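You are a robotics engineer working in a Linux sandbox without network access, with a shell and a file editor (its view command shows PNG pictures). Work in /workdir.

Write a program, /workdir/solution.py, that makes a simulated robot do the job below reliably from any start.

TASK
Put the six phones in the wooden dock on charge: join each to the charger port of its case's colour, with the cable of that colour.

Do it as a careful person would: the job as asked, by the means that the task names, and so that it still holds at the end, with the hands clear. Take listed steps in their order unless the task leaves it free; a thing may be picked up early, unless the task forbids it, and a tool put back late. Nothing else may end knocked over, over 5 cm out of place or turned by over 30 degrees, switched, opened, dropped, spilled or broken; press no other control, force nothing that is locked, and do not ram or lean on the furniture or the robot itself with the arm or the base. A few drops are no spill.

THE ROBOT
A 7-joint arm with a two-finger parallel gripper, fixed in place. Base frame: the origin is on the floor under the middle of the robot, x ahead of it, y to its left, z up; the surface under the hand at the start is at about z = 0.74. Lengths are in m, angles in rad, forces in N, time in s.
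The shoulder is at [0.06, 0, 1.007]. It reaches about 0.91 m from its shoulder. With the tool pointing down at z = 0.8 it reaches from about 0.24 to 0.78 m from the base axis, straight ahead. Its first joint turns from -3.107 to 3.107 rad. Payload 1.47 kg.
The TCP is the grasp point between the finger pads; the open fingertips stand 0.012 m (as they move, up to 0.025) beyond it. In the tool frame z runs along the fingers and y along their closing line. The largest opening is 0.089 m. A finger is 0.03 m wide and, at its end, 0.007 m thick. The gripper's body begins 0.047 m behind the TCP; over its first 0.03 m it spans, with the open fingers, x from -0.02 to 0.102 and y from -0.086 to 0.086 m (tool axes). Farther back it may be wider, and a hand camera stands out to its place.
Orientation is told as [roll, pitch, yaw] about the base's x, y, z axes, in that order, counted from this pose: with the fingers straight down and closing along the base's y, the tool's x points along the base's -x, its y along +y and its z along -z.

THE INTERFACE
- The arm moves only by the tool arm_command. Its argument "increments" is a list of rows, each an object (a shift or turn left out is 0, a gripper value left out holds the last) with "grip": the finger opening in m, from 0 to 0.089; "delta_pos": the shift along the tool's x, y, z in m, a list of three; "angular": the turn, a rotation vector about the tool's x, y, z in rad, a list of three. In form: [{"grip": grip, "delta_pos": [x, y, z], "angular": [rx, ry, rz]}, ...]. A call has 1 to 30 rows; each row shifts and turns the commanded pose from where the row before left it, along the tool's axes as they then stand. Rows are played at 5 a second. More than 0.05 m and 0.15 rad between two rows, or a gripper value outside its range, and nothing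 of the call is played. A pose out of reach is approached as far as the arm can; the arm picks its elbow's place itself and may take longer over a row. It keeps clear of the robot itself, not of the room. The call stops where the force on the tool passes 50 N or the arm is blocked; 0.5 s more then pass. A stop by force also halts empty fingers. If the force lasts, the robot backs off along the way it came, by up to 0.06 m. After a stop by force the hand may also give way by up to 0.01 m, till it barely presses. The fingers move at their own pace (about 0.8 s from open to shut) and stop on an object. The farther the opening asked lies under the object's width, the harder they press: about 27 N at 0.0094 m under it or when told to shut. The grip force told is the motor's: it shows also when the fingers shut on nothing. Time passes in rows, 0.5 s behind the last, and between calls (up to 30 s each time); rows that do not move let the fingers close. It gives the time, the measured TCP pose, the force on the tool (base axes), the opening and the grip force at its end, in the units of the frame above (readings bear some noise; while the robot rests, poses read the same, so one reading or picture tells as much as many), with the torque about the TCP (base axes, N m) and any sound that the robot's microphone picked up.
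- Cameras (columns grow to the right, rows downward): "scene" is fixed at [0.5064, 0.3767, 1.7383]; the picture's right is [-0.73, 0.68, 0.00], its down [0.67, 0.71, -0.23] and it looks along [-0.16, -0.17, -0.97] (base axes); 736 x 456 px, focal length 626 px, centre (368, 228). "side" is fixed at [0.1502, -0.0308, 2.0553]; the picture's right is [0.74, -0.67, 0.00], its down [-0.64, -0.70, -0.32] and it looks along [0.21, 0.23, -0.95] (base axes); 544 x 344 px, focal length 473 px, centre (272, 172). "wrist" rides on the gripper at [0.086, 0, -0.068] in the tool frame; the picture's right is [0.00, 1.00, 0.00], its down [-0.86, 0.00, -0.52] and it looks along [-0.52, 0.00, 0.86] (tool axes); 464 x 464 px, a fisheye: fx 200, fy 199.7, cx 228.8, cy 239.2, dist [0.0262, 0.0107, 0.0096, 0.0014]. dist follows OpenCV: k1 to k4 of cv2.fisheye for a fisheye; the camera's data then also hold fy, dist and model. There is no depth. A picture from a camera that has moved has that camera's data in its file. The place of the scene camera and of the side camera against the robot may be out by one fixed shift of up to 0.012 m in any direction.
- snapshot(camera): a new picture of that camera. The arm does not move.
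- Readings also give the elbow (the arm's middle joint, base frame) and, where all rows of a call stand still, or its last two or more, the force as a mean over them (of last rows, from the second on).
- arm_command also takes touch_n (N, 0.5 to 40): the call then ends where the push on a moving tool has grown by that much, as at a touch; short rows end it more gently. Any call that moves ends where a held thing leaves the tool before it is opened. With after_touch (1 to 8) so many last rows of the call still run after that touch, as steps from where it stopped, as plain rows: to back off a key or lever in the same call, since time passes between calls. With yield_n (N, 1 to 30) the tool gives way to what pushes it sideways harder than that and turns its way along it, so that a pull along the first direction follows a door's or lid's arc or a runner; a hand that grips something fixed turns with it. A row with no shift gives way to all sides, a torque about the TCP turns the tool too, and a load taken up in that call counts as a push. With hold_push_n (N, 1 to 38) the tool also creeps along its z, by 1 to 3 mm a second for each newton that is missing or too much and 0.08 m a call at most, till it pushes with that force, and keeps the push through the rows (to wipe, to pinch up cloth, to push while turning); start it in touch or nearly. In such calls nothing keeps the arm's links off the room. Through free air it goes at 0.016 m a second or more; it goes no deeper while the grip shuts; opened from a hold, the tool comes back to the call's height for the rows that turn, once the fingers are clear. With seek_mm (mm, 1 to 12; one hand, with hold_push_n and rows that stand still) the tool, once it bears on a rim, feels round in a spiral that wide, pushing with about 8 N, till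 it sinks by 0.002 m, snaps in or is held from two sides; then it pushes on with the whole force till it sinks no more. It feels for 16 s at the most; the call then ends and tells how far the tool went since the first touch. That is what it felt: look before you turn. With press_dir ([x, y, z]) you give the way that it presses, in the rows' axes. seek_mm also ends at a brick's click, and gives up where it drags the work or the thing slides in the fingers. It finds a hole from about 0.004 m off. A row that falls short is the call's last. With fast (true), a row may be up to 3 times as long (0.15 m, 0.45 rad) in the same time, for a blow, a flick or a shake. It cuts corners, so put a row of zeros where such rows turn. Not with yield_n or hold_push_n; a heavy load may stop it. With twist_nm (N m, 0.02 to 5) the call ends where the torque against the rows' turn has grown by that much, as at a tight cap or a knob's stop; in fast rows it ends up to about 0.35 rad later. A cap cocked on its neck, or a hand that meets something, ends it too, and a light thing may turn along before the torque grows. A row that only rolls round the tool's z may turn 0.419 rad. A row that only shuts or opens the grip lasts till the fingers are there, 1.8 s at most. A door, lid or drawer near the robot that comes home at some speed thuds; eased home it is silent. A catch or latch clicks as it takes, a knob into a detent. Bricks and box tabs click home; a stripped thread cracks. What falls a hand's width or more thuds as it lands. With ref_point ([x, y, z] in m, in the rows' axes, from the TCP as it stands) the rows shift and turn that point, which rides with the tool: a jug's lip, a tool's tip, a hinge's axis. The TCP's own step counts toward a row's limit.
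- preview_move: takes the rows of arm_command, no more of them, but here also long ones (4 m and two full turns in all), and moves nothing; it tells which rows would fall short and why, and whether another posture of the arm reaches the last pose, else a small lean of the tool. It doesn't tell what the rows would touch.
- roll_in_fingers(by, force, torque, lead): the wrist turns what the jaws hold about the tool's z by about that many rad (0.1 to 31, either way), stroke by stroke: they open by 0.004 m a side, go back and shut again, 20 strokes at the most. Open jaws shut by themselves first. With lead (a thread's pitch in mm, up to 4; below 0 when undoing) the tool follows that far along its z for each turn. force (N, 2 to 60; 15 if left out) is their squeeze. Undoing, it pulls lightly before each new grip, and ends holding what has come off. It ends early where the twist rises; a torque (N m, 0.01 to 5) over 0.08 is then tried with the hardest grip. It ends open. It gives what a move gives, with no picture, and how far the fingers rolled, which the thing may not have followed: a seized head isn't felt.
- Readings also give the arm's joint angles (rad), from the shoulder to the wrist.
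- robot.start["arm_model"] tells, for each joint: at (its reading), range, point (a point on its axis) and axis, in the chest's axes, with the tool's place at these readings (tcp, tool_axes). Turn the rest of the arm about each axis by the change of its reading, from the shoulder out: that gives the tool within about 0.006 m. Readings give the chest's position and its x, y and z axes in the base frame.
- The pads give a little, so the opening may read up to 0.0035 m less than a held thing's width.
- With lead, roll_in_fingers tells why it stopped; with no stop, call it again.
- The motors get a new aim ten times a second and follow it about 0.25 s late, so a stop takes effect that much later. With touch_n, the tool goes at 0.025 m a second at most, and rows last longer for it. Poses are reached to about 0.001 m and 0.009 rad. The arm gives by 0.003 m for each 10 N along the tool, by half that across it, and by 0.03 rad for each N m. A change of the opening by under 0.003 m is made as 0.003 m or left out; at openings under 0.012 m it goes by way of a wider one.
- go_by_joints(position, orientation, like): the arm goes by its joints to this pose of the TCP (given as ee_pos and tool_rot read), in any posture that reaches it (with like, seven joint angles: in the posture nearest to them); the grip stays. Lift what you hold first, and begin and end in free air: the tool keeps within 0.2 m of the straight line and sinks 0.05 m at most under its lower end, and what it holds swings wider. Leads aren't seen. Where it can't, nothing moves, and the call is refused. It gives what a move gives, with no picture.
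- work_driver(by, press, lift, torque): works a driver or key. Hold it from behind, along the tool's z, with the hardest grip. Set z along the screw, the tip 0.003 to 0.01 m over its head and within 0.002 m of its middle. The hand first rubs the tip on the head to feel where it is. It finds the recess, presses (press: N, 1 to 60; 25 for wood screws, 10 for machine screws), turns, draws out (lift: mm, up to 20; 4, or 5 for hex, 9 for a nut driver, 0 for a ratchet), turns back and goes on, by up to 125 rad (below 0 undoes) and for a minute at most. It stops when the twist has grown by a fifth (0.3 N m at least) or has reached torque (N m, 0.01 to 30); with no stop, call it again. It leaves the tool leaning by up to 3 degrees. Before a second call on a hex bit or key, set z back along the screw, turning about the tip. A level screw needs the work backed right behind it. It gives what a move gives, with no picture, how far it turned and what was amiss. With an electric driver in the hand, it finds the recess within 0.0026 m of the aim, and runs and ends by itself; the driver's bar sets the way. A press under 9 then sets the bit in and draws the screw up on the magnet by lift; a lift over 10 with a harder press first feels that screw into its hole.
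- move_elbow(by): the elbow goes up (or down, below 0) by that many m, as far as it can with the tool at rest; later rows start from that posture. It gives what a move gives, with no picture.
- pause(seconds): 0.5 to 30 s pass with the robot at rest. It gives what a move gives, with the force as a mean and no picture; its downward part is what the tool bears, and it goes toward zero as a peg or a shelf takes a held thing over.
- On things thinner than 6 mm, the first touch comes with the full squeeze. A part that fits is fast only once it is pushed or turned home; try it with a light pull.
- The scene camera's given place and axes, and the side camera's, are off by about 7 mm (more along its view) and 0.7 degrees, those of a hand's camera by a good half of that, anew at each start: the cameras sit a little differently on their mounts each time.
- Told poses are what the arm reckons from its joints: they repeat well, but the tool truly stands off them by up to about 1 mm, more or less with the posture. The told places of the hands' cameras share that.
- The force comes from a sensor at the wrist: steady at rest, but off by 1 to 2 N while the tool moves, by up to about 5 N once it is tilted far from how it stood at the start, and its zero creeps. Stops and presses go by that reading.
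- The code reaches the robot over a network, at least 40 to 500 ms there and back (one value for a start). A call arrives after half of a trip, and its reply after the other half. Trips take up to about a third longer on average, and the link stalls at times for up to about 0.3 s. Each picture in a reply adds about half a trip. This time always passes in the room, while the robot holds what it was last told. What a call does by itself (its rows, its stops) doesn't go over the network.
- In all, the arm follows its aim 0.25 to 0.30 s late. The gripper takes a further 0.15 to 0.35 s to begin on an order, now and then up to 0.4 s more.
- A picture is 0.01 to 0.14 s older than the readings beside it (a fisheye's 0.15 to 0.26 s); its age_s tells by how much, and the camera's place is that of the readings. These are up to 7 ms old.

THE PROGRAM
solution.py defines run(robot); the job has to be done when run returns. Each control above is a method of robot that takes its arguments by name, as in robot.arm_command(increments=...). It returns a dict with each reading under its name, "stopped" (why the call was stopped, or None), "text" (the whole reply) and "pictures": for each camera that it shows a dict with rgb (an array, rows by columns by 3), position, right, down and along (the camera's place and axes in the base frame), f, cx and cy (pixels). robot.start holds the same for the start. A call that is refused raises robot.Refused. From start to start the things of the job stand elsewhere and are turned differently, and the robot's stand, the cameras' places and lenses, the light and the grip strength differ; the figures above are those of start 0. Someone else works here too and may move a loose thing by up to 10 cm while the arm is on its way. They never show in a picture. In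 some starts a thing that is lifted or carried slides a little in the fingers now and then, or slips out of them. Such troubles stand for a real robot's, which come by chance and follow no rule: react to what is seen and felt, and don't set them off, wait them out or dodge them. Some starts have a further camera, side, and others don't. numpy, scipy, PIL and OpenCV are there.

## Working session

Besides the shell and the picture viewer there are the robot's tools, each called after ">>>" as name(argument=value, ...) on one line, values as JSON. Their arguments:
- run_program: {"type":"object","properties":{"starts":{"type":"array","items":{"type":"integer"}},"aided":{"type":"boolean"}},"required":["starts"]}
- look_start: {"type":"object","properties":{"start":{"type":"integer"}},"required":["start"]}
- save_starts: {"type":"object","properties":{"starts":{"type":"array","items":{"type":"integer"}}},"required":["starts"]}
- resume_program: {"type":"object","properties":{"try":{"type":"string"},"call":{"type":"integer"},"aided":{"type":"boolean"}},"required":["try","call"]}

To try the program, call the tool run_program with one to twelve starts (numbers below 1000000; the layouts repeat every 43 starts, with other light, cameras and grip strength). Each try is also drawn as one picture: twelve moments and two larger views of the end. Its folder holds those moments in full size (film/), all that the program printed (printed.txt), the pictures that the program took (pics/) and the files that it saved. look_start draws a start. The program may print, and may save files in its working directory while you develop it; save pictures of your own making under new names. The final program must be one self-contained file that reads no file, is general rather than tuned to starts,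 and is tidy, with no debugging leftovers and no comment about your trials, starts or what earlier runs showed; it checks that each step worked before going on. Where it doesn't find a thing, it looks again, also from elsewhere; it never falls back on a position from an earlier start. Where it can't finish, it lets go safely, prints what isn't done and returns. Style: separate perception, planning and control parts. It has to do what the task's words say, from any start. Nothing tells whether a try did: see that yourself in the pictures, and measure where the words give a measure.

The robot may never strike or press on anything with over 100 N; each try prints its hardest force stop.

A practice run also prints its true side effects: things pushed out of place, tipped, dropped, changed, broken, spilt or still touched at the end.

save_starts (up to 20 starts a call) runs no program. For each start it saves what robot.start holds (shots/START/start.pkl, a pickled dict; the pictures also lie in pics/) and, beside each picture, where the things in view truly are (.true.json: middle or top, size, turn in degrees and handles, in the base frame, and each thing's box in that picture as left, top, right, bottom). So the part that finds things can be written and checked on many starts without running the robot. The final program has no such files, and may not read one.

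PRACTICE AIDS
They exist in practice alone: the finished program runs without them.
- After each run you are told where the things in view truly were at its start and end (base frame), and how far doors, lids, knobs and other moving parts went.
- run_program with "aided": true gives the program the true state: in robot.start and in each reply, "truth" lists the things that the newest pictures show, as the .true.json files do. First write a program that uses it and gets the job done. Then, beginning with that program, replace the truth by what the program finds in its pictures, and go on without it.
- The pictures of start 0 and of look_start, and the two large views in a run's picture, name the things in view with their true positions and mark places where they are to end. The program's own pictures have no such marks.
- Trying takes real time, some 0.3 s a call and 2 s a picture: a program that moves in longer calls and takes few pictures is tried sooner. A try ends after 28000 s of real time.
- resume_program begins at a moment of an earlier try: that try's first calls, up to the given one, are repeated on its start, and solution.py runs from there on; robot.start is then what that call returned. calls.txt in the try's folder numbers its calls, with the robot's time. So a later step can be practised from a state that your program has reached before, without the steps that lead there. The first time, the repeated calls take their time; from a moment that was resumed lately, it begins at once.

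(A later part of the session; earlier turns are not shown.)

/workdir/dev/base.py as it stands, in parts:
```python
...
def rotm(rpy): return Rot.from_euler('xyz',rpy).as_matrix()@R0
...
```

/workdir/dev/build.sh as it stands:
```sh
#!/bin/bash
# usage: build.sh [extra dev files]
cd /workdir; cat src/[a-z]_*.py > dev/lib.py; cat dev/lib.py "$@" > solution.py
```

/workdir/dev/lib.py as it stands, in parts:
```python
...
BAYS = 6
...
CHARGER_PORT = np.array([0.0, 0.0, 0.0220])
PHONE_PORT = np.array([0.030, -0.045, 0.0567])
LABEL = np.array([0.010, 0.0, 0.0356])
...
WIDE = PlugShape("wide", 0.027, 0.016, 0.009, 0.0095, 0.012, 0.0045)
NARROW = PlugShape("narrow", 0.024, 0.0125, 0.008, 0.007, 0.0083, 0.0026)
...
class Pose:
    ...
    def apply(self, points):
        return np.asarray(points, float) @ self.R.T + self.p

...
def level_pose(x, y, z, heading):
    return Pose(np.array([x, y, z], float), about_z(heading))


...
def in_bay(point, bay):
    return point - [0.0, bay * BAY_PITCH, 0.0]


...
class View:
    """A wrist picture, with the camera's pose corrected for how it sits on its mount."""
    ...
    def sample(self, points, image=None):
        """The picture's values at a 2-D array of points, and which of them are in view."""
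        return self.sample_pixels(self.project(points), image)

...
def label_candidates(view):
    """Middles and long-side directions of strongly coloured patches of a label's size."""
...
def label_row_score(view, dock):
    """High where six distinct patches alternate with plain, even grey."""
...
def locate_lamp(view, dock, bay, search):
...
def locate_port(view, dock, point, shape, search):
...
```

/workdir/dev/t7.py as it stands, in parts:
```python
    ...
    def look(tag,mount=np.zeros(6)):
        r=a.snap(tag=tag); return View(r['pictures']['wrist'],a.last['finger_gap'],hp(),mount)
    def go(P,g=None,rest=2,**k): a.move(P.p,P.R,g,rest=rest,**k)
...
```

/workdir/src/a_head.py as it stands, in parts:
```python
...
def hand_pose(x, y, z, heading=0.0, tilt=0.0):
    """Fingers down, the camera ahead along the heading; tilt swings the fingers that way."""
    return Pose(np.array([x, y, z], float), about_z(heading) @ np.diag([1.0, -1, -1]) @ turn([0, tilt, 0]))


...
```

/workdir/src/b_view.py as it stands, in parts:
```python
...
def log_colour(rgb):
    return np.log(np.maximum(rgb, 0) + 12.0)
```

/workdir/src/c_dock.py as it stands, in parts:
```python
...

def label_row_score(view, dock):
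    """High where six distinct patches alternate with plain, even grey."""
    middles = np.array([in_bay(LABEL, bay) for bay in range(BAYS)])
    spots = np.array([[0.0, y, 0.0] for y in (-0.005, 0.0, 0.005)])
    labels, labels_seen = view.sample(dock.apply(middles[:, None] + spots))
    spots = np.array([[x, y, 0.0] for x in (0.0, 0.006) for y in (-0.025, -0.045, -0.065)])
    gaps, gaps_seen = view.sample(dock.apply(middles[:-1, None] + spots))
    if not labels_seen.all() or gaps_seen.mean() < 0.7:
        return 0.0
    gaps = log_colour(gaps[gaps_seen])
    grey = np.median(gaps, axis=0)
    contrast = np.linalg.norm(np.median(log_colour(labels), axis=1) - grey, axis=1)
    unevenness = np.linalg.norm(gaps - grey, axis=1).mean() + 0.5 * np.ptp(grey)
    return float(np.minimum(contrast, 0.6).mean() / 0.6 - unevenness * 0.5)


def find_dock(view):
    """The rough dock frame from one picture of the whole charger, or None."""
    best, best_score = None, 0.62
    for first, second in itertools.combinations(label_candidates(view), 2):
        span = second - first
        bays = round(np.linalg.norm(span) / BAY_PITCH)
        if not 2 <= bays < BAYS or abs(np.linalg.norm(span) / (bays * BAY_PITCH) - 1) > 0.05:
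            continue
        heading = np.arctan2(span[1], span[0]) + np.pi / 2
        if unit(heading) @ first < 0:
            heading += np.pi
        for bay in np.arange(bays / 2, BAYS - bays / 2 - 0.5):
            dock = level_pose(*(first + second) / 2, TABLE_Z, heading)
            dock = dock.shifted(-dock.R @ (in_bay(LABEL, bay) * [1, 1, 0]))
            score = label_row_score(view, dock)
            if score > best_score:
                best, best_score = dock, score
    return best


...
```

```bash
cd /workdir; cat dev/base.py dev/t7.py dev/mont.py
```

```text
import numpy as np, pickle, time, cv2
from scipy.spatial.transform import Rotation as Rot
R0=np.diag([-1.,1,-1])
def rotm(rpy): return Rot.from_euler('xyz',rpy).as_matrix()@R0
def rpy_of(R): return Rot.from_matrix(R@R0).as_euler('xyz')
def rv(v): return Rot.from_rotvec(v).as_matrix()
def down(yaw,tilt=0.0):
    """tool x (camera side) heads along yaw; tilt>0 swings the fingers toward the camera side"""
    return rv([0,0,yaw+np.pi])@R0@rv([0,tilt,0])
class Kin:
    def __init__(s,start):
        m=start['arm_model']; s.at=np.array(m['at']); s.range=np.array(m['range']); s.point=np.array(m['point']); s.axis=np.array(m['axis'])
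        s.axis/=np.linalg.norm(s.axis,axis=1)[:,None]
        s.tcp=np.array(m['tcp']); s.R=Rot.from_matrix(np.array(m['tool_axes']).T).as_matrix(); s.o=np.array(start['chest position'])
    def fk(s,q):
        R=np.eye(3); t=np.zeros(3); ax=[];pt=[]
        for i in range(7):
            ax.append(R@s.axis[i]); pt.append(R@s.point[i]+t)
            Ri=rv(s.axis[i]*(q[i]-s.at[i])); t=t+R@(s.point[i]-Ri@s.point[i]); R=R@Ri
        p=R@s.tcp+t; ax=np.array(ax)
        J=np.vstack([np.cross(ax,p-np.array(pt)).T,ax.T])
        return p+s.o,R@s.R,J
    def ik(s,p,R,q0=None):
        az=np.arctan2(p[1],p[0]-0.06); yaw=np.arctan2(R[1,0],R[0,0])
        ref=np.array([az,0.2,0,1.9,0,1.0,np.clip((az-yaw+np.pi)%(2*np.pi)-np.pi,-2.9,2.9)]) if q0 is None else np.array(q0)
        q=ref.copy()
        for i in range(200):
            pp,RR,J=s.fk(q); e=np.r_[p-pp,Rot.from_matrix(R@RR.T).as_rotvec()]
            Ji=J.T@np.linalg.inv(J@J.T+1e-4*np.eye(6))
            dq=Ji@e+(np.eye(7)-Ji@J)@((ref-q)*np.array([0,0,.2,0,.2,0,0]))*(i<150)
            q=np.clip(q+dq*min(1,0.3/max(1e-9,abs(dq).max())),s.range[:,0]+.03,s.range[:,1]-.03)
        return q,np.linalg.norm(e)
class A:
    def __init__(s,robot):
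        s.r=robot; s.last=robot.start; s.aim=s.pose(); s.log=[]; s.f=open('log.txt','w'); s.kin=Kin(robot.start) if 'arm_model' in robot.start else None
    def say(s,*a): print(*a,file=s.f,flush=True)
    def pose(s): return np.array(s.last['ee_pos']),rotm(s.last['tool_rot'])
    def brief(s):
        l=s.last
        extra=[x for x in l['text'].split('\n') if x.split(':')[0] not in ('t','ee_pos','tool_rot','contact_force','ft_torque','finger_gap','gripper_force','joint angles','elbow','chest position','chest axes',"joints allow a turn about the tool's z of")]
        return f"t{l['t']} p{l['ee_pos']} r{l['tool_rot']} F{l['contact_force']} g{l['finger_gap']} gf{l['gripper_force']} {[x[:60] for x in extra if 'mean' not in x] or ''}"
    def cmd(s,rows,tag='',**kw):
        s.last=s.r.arm_command(increments=rows,**kw); s.say(tag,s.brief())
        p,R=s.aim
        for r in rows: p=p+R@np.array(r.get('delta_pos',[0,0,0.])); R=R@rv(r.get('angular',[0,0,0.]))
        s.aim=(p,R)
        if s.last['stopped'] or 'hold_push_n' in kw or 'yield_n' in kw: s.aim=s.pose()
        return s.last
    def rows(s,p,R,grip=None,step=0.04,ang=0.13):
        p0,Ra=s.aim; p=np.array(p,float)
        w=Rot.from_matrix(Ra.T@R).as_rotvec()
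        n=int(max(1,np.ceil(np.linalg.norm(p-p0)/step),np.ceil(np.linalg.norm(w)/ang)))
        rows=[];Rc=Ra
        for i in range(n):
            row={'delta_pos':(Rc.T@(p-p0)/n).tolist(),'angular':(w/n).tolist()}
            if grip is not None: row['grip']=grip
            rows.append(row); Rc=Rc@rv(w/n)
        return rows
    def move(s,p,R=None,grip=None,step=0.04,rest=0,**kw):
        if R is None: R=s.aim[1]
        rows=s.rows(p,R,grip,step)+[{'delta_pos':[0,0,0]}]*rest
        for i in range(0,len(rows),30): s.cmd(rows[i:i+30],f'move{np.round(p,4)}',**kw)
        return s.last
    def smooth(s,p,R=None,n=15,rest=0):
        p0,Ra=s.aim; p=np.array(p,float); R=Ra if R is None else R
        w=Rot.from_matrix(Ra.T@R).as_rotvec(); t=np.linspace(0,1,n+1); f=np.diff(t-np.sin(2*np.pi*t)/(2*np.pi)); rows=[]; Rc=Ra
        for d in f: rows.append({'delta_pos':(Rc.T@(p-p0)*d).tolist(),'angular':(w*d).tolist()}); Rc=Rc@rv(w*d)
        s.cmd(rows+[{'delta_pos':[0,0,0]}]*rest,f'smooth{np.round(p,4)}')
    def grip(s,g,n=1): return s.cmd([{'grip':g}]*n,f'grip{g}')
    def joints(s,p,R):
        q,e=s.kin.ik(np.array(p,float),R)
        s.last=s.r.go_by_joints(position=[float(x) for x in p],orientation=rpy_of(R).tolist(),like=q.tolist()); s.aim=(np.array(p,float),R); s.say('joints',np.round(q,2),round(e,4),s.brief(),s.last['joint angles'])
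    def snap(s,cam='wrist',tag=''):
        r=s.r.snapshot(camera=cam)
        s.log.append((dict((k,v) for k,v in s.last.items() if k not in('pictures','truth')),r['pictures'][cam],r.get('truth'),cam,tag))
        return r
    def truth(s,name):
        r=s.snap('scene','truth')
        return [t for t in r['truth'] if t['name']==name][0]
    def tell(s,col,tag):
        r=s.snap('scene',tag)
        s.say('TRUE',tag,[(t['centre'],t['yaw']+90,t['tilt'],t['foot_top_z']) for t in r['truth'] if t['name'].startswith(col) and 'plug' in t['name']])
    def save(s): pickle.dump(s.log,open('log.pkl','wb'))

exec(open('/workdir/dev/base.py').read()) if False else None
def run(robot):
    a=A(robot)
    def hp():
        p,R=a.pose(); return Pose(p,R)
    def look(tag,mount=np.zeros(6)):
        r=a.snap(tag=tag); return View(r['pictures']['wrist'],a.last['finger_gap'],hp(),mount)
    def go(P,g=None,rest=2,**k): a.move(P.p,P.R,g,rest=rest,**k)
    try:
        P=hand_pose(0.06+0.40*np.cos(0.4),0.40*np.sin(0.4),1.03,0.4); a.joints(P.p,P.R); a.cmd([{'delta_pos':[0,0,0]}])
        dock=find_dock(look('find'))
        a.say('dock',dock and (dock.p,dock.heading))
        V=[]
        for x,y,z,h,t in [(-0.07,-0.06,0.085,1.9,0),(-0.07,-0.24,0.085,1.9,0),(-0.07,-0.42,0.085,1.9,0),(-0.07,-0.36,0.085,0,0.45),(-0.07,-0.09,0.085,0,0.45),(-0.07,-0.05,0.085,-1.9,0),(-0.07,-0.23,0.085,-1.9,0),(-0.07,-0.41,0.085,-1.9,0)]:
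            go(dock@hand_pose(x,y,z,h,t),0.03); a.say(a.last['joint angles']); V.append(look('cal'))
        for y in (-0.52,-0.36,-0.2,-0.04):
            go(dock@hand_pose(-0.17,y,0.15),0.089); a.say(a.last['joint angles']); V.append(look('survey'))
        mount,dock,ok=calibrate(V,dock); a.say('cal',mount,dock.p,dock.heading,ok,np.median(calibrate.errors),len(calibrate.errors))
        a.log.append(('cal',mount,dock.p,dock.heading))
        T={t['name']:t for t in a.log[0][2]}
        for name in ('black wide','black narrow','white wide','white narrow','red wide','green narrow'):
            t=T[name+' plug']; h=np.radians(t['yaw']+90); F=level_pose(*t['centre'][:2],0.74,h)
            go(F@hand_pose(-0.085,0,0.06),0.024); look('top '+name)
            go(F@hand_pose(-0.005,0,0.05),0.024); look('over '+name)
            if 'wide' in name and name!='red wide': 
                r=a.snap(tag='x'); t=[t for t in r['truth'] if t['name']==name+' plug'][0]; a.log.pop()
                F=level_pose(*t['centre'][:2],0.74,np.radians(t['yaw']+90))
                go(F@hand_pose(-0.005,0,0.026),step=0.008); look('at '+name); a.grip(0.0); look('held '+name)
                go(F@hand_pose(-0.005,0,0.06),step=0.01); look('lift '+name); go(F@hand_pose(-0.005,0,0.12),step=0.01); look('lift2 '+name)
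                go(F@hand_pose(-0.005,0,0.027),step=0.01); look('down '+name); a.grip(0.024); go(F@hand_pose(-0.005,0,0.06),rest=0)
    finally: a.save()
import pickle,cv2,numpy as np,sys
def mont(ims,cols,out):
    ims=list(ims)
    while len(ims)%cols: ims.append(ims[0]*0)
    cv2.imwrite(out,np.vstack([np.hstack(ims[j:j+cols]) for j in range(0,len(ims),cols)]))
if __name__=='__main__':
    L=pickle.load(open(sys.argv[1]+'/log.pkl','rb'))
    idx=eval(sys.argv[2]); cols=int(sys.argv[3]); sc=float(sys.argv[4]) if len(sys.argv)>4 else 1
    crop=eval(sys.argv[5]) if len(sys.argv)>5 else None
    ims=[]
    for i in idx:
        im=L[i][1]['rgb'][:,:,::-1]
        if crop: im=im[crop[1]:crop[3],crop[0]:crop[2]]
        im=cv2.resize(im,None,fx=sc,fy=sc,interpolation=cv2.INTER_CUBIC if sc>1 else cv2.INTER_AREA).copy()
        cv2.putText(im,str(i)+' '+str(L[i][4]),(3,16),0,0.5,(255,0,255),1); ims.append(im)
    mont(ims,cols,'tmp/m.png')
```

View /workdir/start0/pics/000_scene.png

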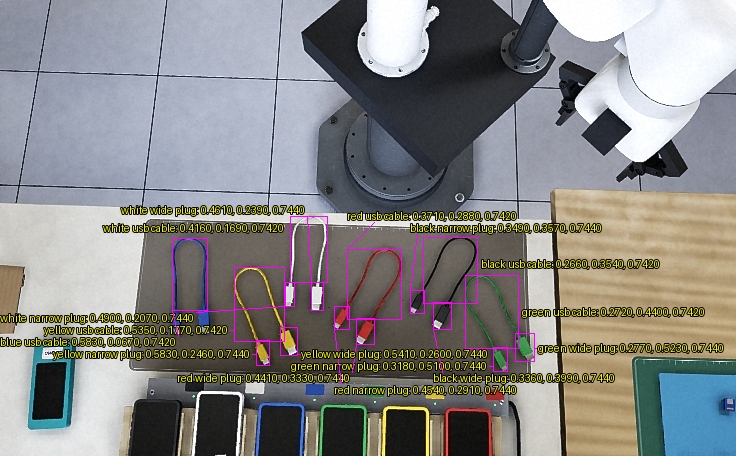

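```bash
cd /workdir; python3 dev/mont.py runs/006_start1 "[0]" 1 2; cat dev/v1.py
```

```text
from geo import *
from mont import mont
L=pickle.load(open('runs/009_start1/log.pkl','rb')); he=np.array([0.002,0.0001,0.0001,-0.0023,-0.0034,-0.0057])
def grid(im,o,res,step=0.01):
    im=(255*(im[:,:,::-1]/255.)**0.7).astype('uint8').copy(); h,w=im.shape[:2]
    for k in range(-20,21):
        x=int(round((w-1)/2+k*step/res))
        for j in range(-20,21): cv2.circle(im,(x,int(round((h-1)/2+j*step/res))),1,(255,0,255) if (k or j) else (0,255,255),-1)
    return im
ims=[]
for i in (1,3,11):
    c=Cam(L[i][1],he)
    ims.append(grid(c.plane(np.array([0.5598,-0.2844,0.795]),[0,-1,0],[0,0,-1],500,200,0.0002),0,0.0002))
for i in (1,3,11):
    c=Cam(L[i][1],he)
    ims.append(grid(c.plane(np.array([0.5288,-0.2394,0.7614]),[0,-1,0],[0,0,-1],500,200,0.0002),0,0.0002))
for i in (1,7,13):
    c=Cam(L[i][1],he)
    ims.append(grid(c.plane(np.array([0.5388,-0.1494,0.775]),[0,-1,0],[-1,0,0],500,200,0.0002),0,0.0002))
for i in (1,7,13):
    c=Cam(L[i][1],he)
    ims.append(grid(c.plane(np.array([0.5698,-0.1944,0.802]),[0,-1,0],[-1,0,0],500,200,0.0002),0,0.0002))
L=pickle.load(open('runs/006_start1/log.pkl','rb')); he=np.array([0.002,0.0001,0.0001,-0.0023,-0.0034,-0.0057])
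for P,z in (([0.377,-0.24],0.749),([0.391,-0.281],0.748)):
  for i,zz in ((21,z),(20,z),(21,z-0.0025)):
    c=Cam(L[i][1],he); h=np.radians(18)
    ims.append(grid(c.plane(np.array(P+[zz]),[np.cos(h),np.sin(h),0],[np.sin(h),-np.cos(h),0],500,200,0.000125),0,0.000125))
mont(ims,3,'tmp/m.png')
```

View /workdir/tmp/m.png

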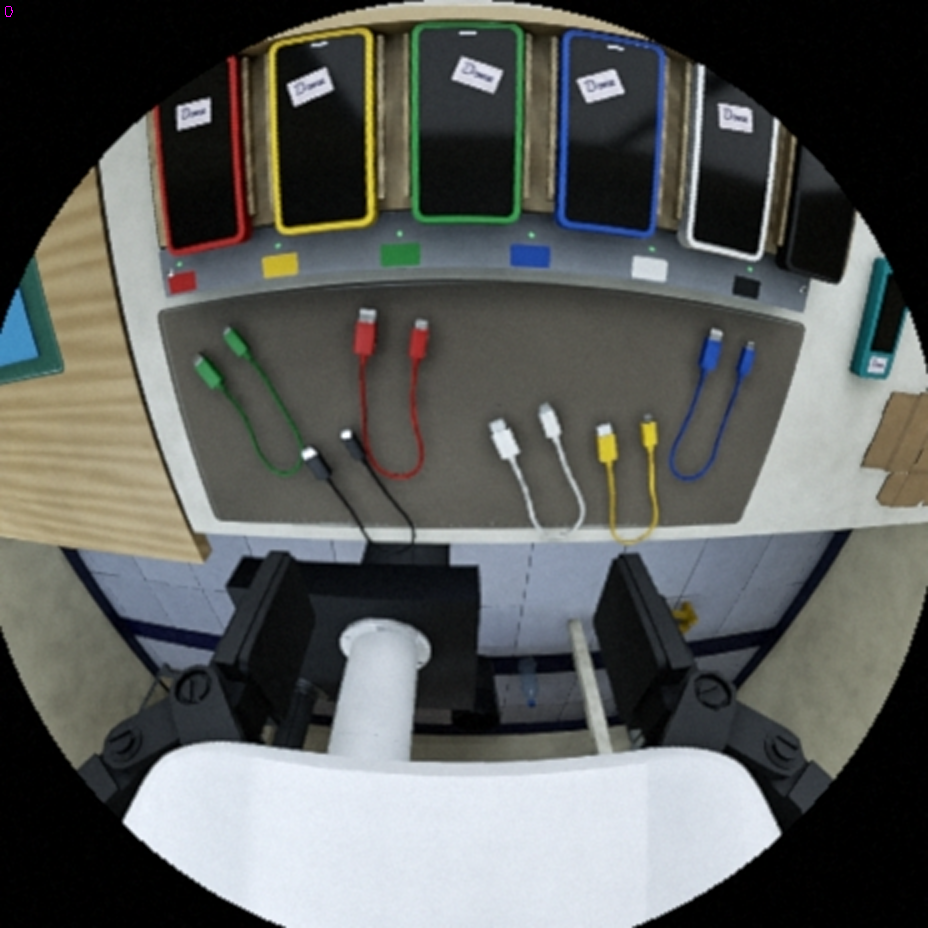

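```bash
cd /workdir; cat > dev/ld.py <<'EOF'
import sys,pickle,numpy as np
sys.path.insert(0,'/workdir/dev')
from lib import *
from base import rotm
from mont import mont
def load(run): return pickle.load(open(f'/workdir/runs/{run}/log.pkl','rb'))
def view_of(e,mount=np.zeros(6)):
    r=e[0]; return View(e[1],r['finger_gap'],Pose(np.array(r['ee_pos']),rotm(r['tool_rot'])),mount)
EOF
bash dev/build.sh; cd dev; python3 - <<'EOF'
from ld import *
L=load('006_start1'); v=view_of(L[0])
print(np.round(label_candidates(v),3))
for y in (0.2107,0.1207,0.0303):
    d=level_pose(0.5288,y,0.74,0); print(y,label_row_score(v,d))
    middles = np.array([in_bay(LABEL, bay) for bay in range(BAYS)])
    print(v.sample(d.apply(middles[:,None]))[0].round().reshape(-1,3).tolist())
EOF
```

```text
[[ 0.541  0.118]
 [ 0.462  0.107]
 [ 0.484  0.076]
 [ 0.632  0.027]
 [ 0.578  0.027]
 [ 0.54   0.03 ]
 [ 0.477 -0.03 ]
 [ 0.54  -0.06 ]
 [ 0.473 -0.07 ]
 [ 0.565 -0.081]
 [ 0.54  -0.149]
 [ 0.066 -0.156]
 [ 0.071 -0.235]
 [ 0.476 -0.307]
 [ 0.473 -0.346]
 [ 0.516  0.334]
 [ 0.541  0.118]
 [ 0.541  0.029]
 [ 0.477 -0.031]
 [ 0.54  -0.06 ]
 [ 0.473 -0.07 ]
 [ 0.54  -0.15 ]
 [ 0.385 -0.226]
 [ 0.4   -0.264]
 [ 0.476 -0.306]
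 [ 0.474 -0.346]]
0.2107 0.8210458755493164
[[163.0, 149.0, 114.0], [151.0, 38.0, 38.0], [198.0, 179.0, 47.0], [42.0, 120.0, 60.0], [34.0, 73.0, 161.0], [206.0, 215.0, 219.0]]
0.1207 0.908928632736206
[[151.0, 38.0, 38.0], [198.0, 179.0, 47.0], [42.0, 120.0, 60.0], [34.0, 73.0, 161.0], [206.0, 215.0, 219.0], [22.0, 27.0, 29.0]]
0.0303 0.9087798595428467
[[198.0, 178.0, 47.0], [41.0, 120.0, 59.0], [34.0, 73.0, 160.0], [207.0, 216.0, 220.0], [22.0, 27.0, 29.0], [197.0, 202.0, 200.0]]
```

```bash
cd /workdir; python3 - <<'EOF'
s=open('src/c_dock.py').read()
a=s.index('def label_row_score'); b=s.index('def find_dock')
s=s[:a]+'''def label_row_score(view, dock):
    """High where six distinct patches alternate with plain grey, which also runs behind each."""
    middles = np.array([in_bay(LABEL, bay) for bay in range(BAYS)])[:, None]
    labels, labels_seen = view.sample(dock.apply(middles + [[0.0, y, 0.0] for y in (-0.005, 0.0, 0.005)]))
    behind, _ = view.sample(dock.apply(middles + [[0.014, y, 0.0] for y in (-0.006, 0.005, 0.008)]))
    gaps, gaps_seen = view.sample(dock.apply(
        middles[:-1] + [[x, y, 0.0] for x in (0.0, 0.006) for y in (-0.025, -0.045, -0.065)]))
    if not labels_seen.all() or gaps_seen.mean() < 0.7:
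        return 0.0
    gaps = log_colour(gaps[gaps_seen])
    grey = np.median(gaps, axis=0)
    contrast, stray = (np.linalg.norm(np.median(log_colour(rgb), axis=1) - grey, axis=1) for rgb in (labels, behind))
    unevenness = np.linalg.norm(gaps - grey, axis=1).mean() + 0.5 * np.ptp(grey) + stray.mean()
    return float(np.minimum(contrast, 0.6).mean() / 0.6 - 0.4 * unevenness)


'''+s[b:]
open('src/c_dock.py','w').write(s)
t=open('dev/t7.py').read().split('\n',2)[2] if open('dev/t7.py').read().startswith('\n') else open('dev/t7.py').read().split('\n',1)[1]
t=t.replace("        a.log.append(('cal',mount,dock.p,dock.heading))\n","        pickle.dump((mount,dock.p,dock.heading),open('cal.pkl','wb'))\n")
open('dev/t7.py','w').write('\n'+t)
EOF
head -5 dev/t7.py
bash dev/build.sh dev/base.py dev/t7.py; cd dev; python3 - <<'EOF'
from ld import *
L=load('006_start1'); v=view_of(L[0])
for y in (0.2107,0.1207,0.0303):
    d=level_pose(0.5288,y,0.74,0); print(y,label_row_score(v,d))
print(find_dock(v))
EOF
```

```text
def run(robot):
    a=A(robot)
    def hp():
        p,R=a.pose(); return Pose(p,R)
0.2107 0.743452787399292
0.1207 0.8337632417678833
0.0303 0.7920934557914734
Pose(p=array([0.53070577, 0.11935476, 0.74      ]), R=array([[ 0.99998422,  0.00561789,  0.        ],
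       [-0.00561789,  0.99998422, -0.        ],
       [-0.        ,  0.        ,  1.        ]]))
```

>>> run_program(starts=[0,2], aided=true)

```text
start 0: the program ran to its end; ended at 89 s after 77 calls; force stops 0; side effects: none; picture: runs/011_start0/film.png
truly, at the start (base frame, m): green usb cable middle [0.272, 0.44, 0.742]; green wide plug middle [0.277, 0.523, 0.744], turned -18.0 degrees; green narrow plug middle [0.318, 0.51, 0.744], turned -18.0 degrees; black usb cable middle [0.266, 0.354, 0.742]; black wide plug middle [0.336, 0.399, 0.744], turned -72.0 degrees; black narrow plug middle [0.349, 0.357, 0.744], turned -72.0 degrees; red usb cable middle [0.371, 0.288, 0.742]; red wide plug middle [0.441, 0.333, 0.744], turned -73.0 degrees; red narrow plug middle [0.454, 0.291, 0.744], turned -73.0 degrees; white usb cable middle [0.416, 0.169, 0.742]; white wide plug middle [0.461, 0.239, 0.744], turned -48.0 degrees; white narrow plug middle [0.49, 0.207, 0.744], turned -48.0 degrees; yellow usb cable middle [0.535, 0.177, 0.742]; yellow wide plug middle [0.541, 0.26, 0.744], turned -19.0 degrees; yellow narrow plug middle [0.583, 0.246, 0.744], turned -19.0 degrees; blue usb cable middle [0.583, 0.067, 0.742]
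truly, at the end (base frame, m): green usb cable middle [0.272, 0.44, 0.742]; green wide plug middle [0.277, 0.523, 0.744], turned -18.0 degrees; green narrow plug middle [0.318, 0.51, 0.744], turned -18.0 degrees; black usb cable middle [0.265, 0.356, 0.742]; black wide plug middle [0.336, 0.399, 0.744], turned -73.0 degrees; black narrow plug middle [0.349, 0.357, 0.744], turned -74.0 degrees; red usb cable middle [0.371, 0.288, 0.742]; red wide plug middle [0.441, 0.333, 0.744], turned -73.0 degrees; red narrow plug middle [0.454, 0.291, 0.744], turned -73.0 degrees; white usb cable middle [0.414, 0.171, 0.742]; white wide plug middle [0.461, 0.239, 0.744], turned -49.0 degrees; white narrow plug middle [0.49, 0.207, 0.744], turned -50.0 degrees; yellow usb cable middle [0.535, 0.177, 0.742]; yellow wide plug middle [0.541, 0.26, 0.744], turned -19.0 degrees; yellow narrow plug middle [0.583, 0.246, 0.744], turned -19.0 degrees; blue usb cable middle [0.583, 0.067, 0.742]

start 2: the program ran to its end; ended at 84 s after 77 calls; force stops 0; side effects: none; picture: runs/011_start2/film.png
truly, at the start (base frame, m): green usb cable middle [0.194, 0.395, 0.742]; green wide plug middle [0.204, 0.477, 0.744], turned -22.0 degrees; green narrow plug middle [0.245, 0.461, 0.744], turned -22.0 degrees; black usb cable middle [0.293, 0.336, 0.743]; black wide plug middle [0.282, 0.418, 0.744], turned -7.0 degrees; black narrow plug middle [0.325, 0.414, 0.744], turned -7.0 degrees; red usb cable middle [0.324, 0.303, 0.743]; red wide plug middle [0.382, 0.367, 0.745], turned -57.0 degrees; red narrow plug middle [0.403, 0.328, 0.744], turned -57.0 degrees; white usb cable middle [0.439, 0.278, 0.742]; white wide plug middle [0.467, 0.357, 0.744],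 turned -35.0 degrees; white narrow plug middle [0.503, 0.332, 0.744], turned -35.0 degrees; yellow usb cable middle [0.503, 0.21, 0.742]; yellow wide plug middle [0.551, 0.28, 0.744], turned -50.0 degrees; yellow narrow plug middle [0.579, 0.246, 0.744], turned -50.0 degrees; blue usb cable middle [0.548, 0.063, 0.742]
truly, at the end (base frame, m): green usb cable middle [0.194, 0.395, 0.742]; green wide plug middle [0.204, 0.477, 0.744], turned -22.0 degrees; green narrow plug middle [0.245, 0.461, 0.744], turned -22.0 degrees; black usb cable middle [0.292, 0.339, 0.743]; black wide plug middle [0.282, 0.418, 0.744], turned -9.0 degrees; black narrow plug middle [0.327, 0.418, 0.744], turned -12.0 degrees; red usb cable middle [0.321, 0.308, 0.743]; red wide plug middle [0.38, 0.368, 0.745], turned -62.0 degrees; red narrow plug middle [0.403, 0.328, 0.744], turned -59.0 degrees; white usb cable middle [0.437, 0.28, 0.742]; white wide plug middle [0.467, 0.357, 0.744], turned -35.0 degrees; white narrow plug middle [0.503, 0.332, 0.744], turned -37.0 degrees; yellow usb cable middle [0.503, 0.21, 0.742]; yellow wide plug middle [0.551, 0.28, 0.744], turned -50.0 degrees; yellow narrow plug middle [0.579, 0.246, 0.744], turned -50.0 degrees; blue usb cable middle [0.548, 0.063, 0.742]
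```

```bash
cd /workdir; grep -E "^(dock|cal)" runs/011_start*/log.txt | cut -c1-300; python3 dev/mont.py runs/011_start2 "range(0,16)" 4 0.8
```

```text
runs/011_start0/log.txt:dock (array([0.36558169, 0.53286713, 0.74      ]), 0.7776164586464648)
runs/011_start0/log.txt:cal [-0.00179557  0.00147791  0.00548134  0.00551905  0.00270527 -0.00416009] [0.36060774 0.52875884 0.73952596] 0.7842184184069838 True 0.17285997497031655 25
runs/011_start2/log.txt:dock (array([0.32826957, 0.57858845, 0.74      ]), 0.7853980859416844)
runs/011_start2/log.txt:cal [ 0.00116034  0.00159176  0.01159176  0.00360396 -0.00084605  0.00204735] [0.32453392 0.56517216 0.73992414] 0.7850387054244672 True 0.21702705554532503 22
```

View /workdir/tmp/m.png

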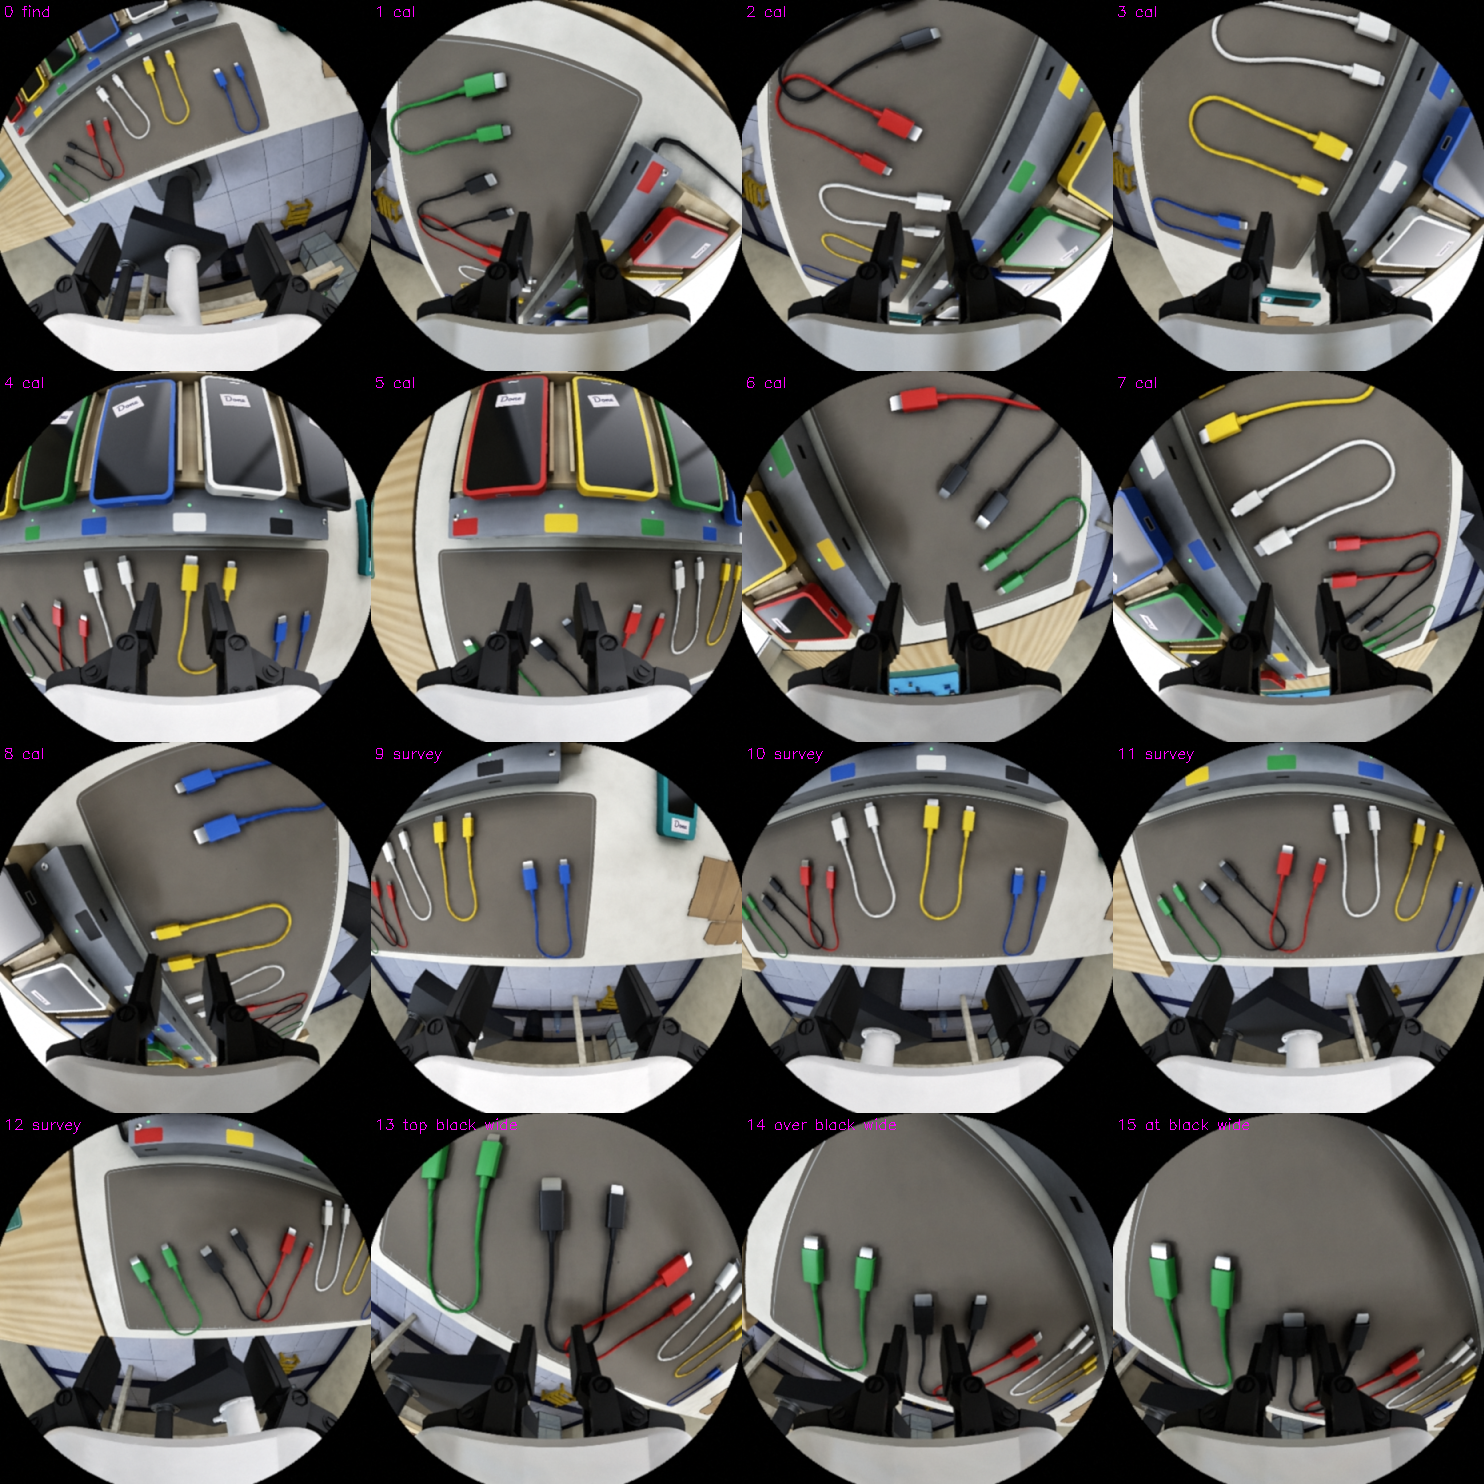

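```bash
cd /workdir; python3 dev/mont.py runs/011_start2 "list(range(15,20))+list(range(24,29))" 5 1.7 "(140,170,320,380)"; cd dev; python3 - <<'EOF'
from ld import *
import lib
for run in ('011_start0','011_start2'):
    L=load(run); mount,p,h=pickle.load(open(f'../runs/{run}/cal.pkl','rb')); dock=level_pose(*p,h)
    for i in range(1,13):
        v=view_of(L[i],mount)
        s=''
        for b in range(6):
            a=locate_lamp(v,dock,b,0.003); c=locate_port(v,dock,in_bay(CHARGER_PORT,b),WIDE,0.003); d=locate_port(v,dock,in_bay(PHONE_PORT,b),NARROW,0.004)
            s+=' '+('L' if a is not None else '-')+('C' if c is not None else '-')+('P' if d is not None else '-')
        print(i,s)
EOF
```

```text
1  LCP --- --- --- --- ---
2  --- --P LCP --- --- ---
3  --- --- --- --P LCP ---
4  --- --- L-- L-- L-- L--
5  L-- L-- L-- L-- --- ---
6  --P LCP LC- --- --- ---
7  --- --- --P LCP LC- ---
8  --- --- --- --- --P LCP
9  --- --- --- --- --- ---
10  --- --- --- --- -C- ---
11  --- --- --- --- --- ---
12  --- --- --- --- --- ---
1  LCP --- --- --- --- ---
2  --- --P LCP --- --- ---
3  --- --- --- --P LCP ---
4  --- --- L-- L-- L-- L--
5  L-- L-- L-- L-- --- ---
6  --P LCP -C- --- --- ---
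7  --- --- --P LCP -C- ---
8  --- --- --- --- --P LCP
9  --- --- --- --- --- ---
10  --- --- --- --- --- ---
11  --- --- --- --- --- ---
12  --- --- --- --- --- ---
```

View /workdir/tmp/m.png

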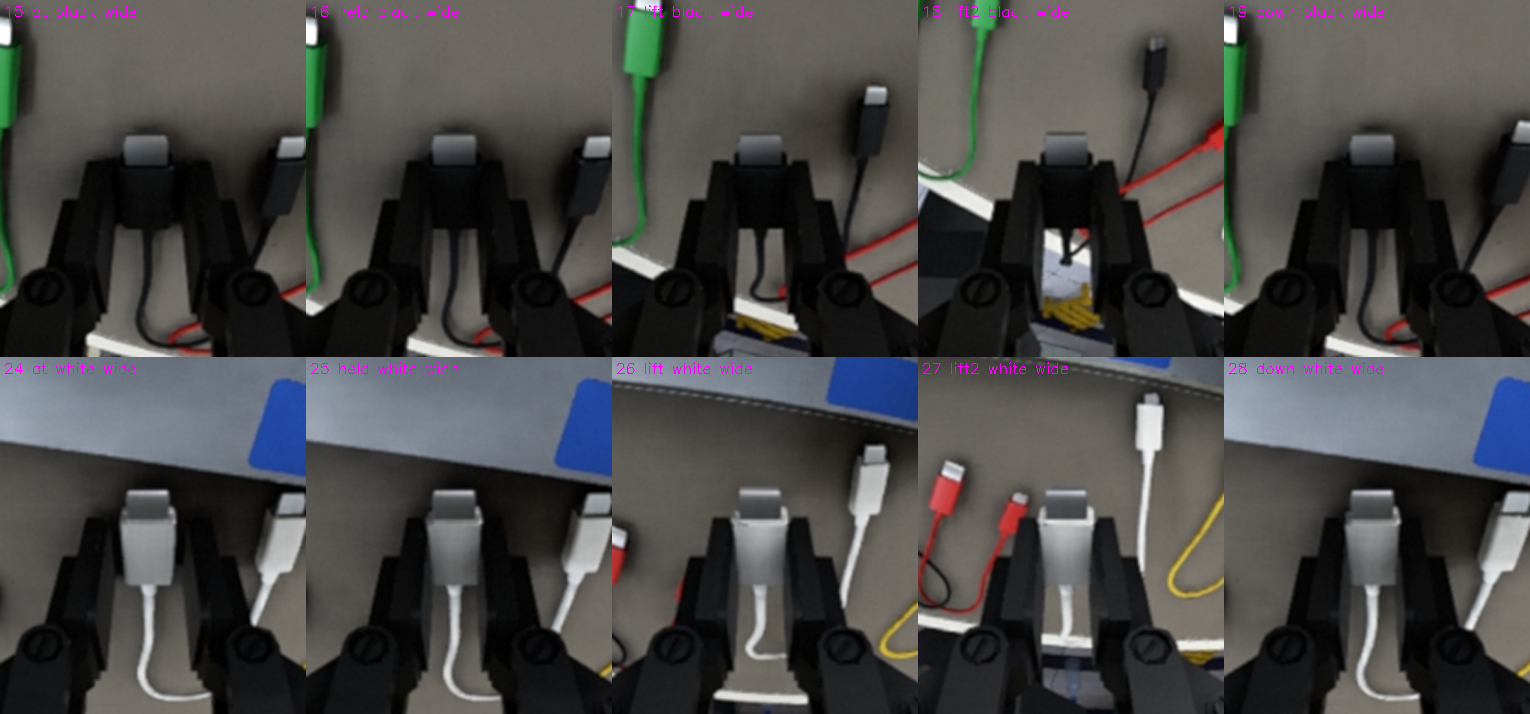

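```bash
cd /workdir; python3 - <<'EOF'
t=open('dev/t7.py').read()
t=t.replace("P=hand_pose(0.06+0.40*np.cos(0.4),0.40*np.sin(0.4),1.03,0.4)","P=hand_pose(0.06+0.38*np.cos(0.25),0.38*np.sin(0.25),1.03,0.4,0.3)")
t=t.replace("for name in ('black wide','black narrow','white wide','white narrow','red wide','green narrow'):","for name in ('black wide','black narrow','white wide','white narrow','yellow wide','green narrow'):")
t=t.replace("if 'wide' in name and name!='red wide': ","if name in ('black narrow','white narrow'): ")
t=t.replace("go(F@hand_pose(-0.005,0,0.06),step=0.01); look('lift '+name); go(F@hand_pose(-0.005,0,0.12),step=0.01); look('lift2 '+name)","go(F@hand_pose(-0.005,0,0.08),step=0.01); look('lift '+name)")
open('dev/t7.py','w').write(t)
EOF
bash dev/build.sh dev/base.py dev/t7.py
```

```text
(no output)
```

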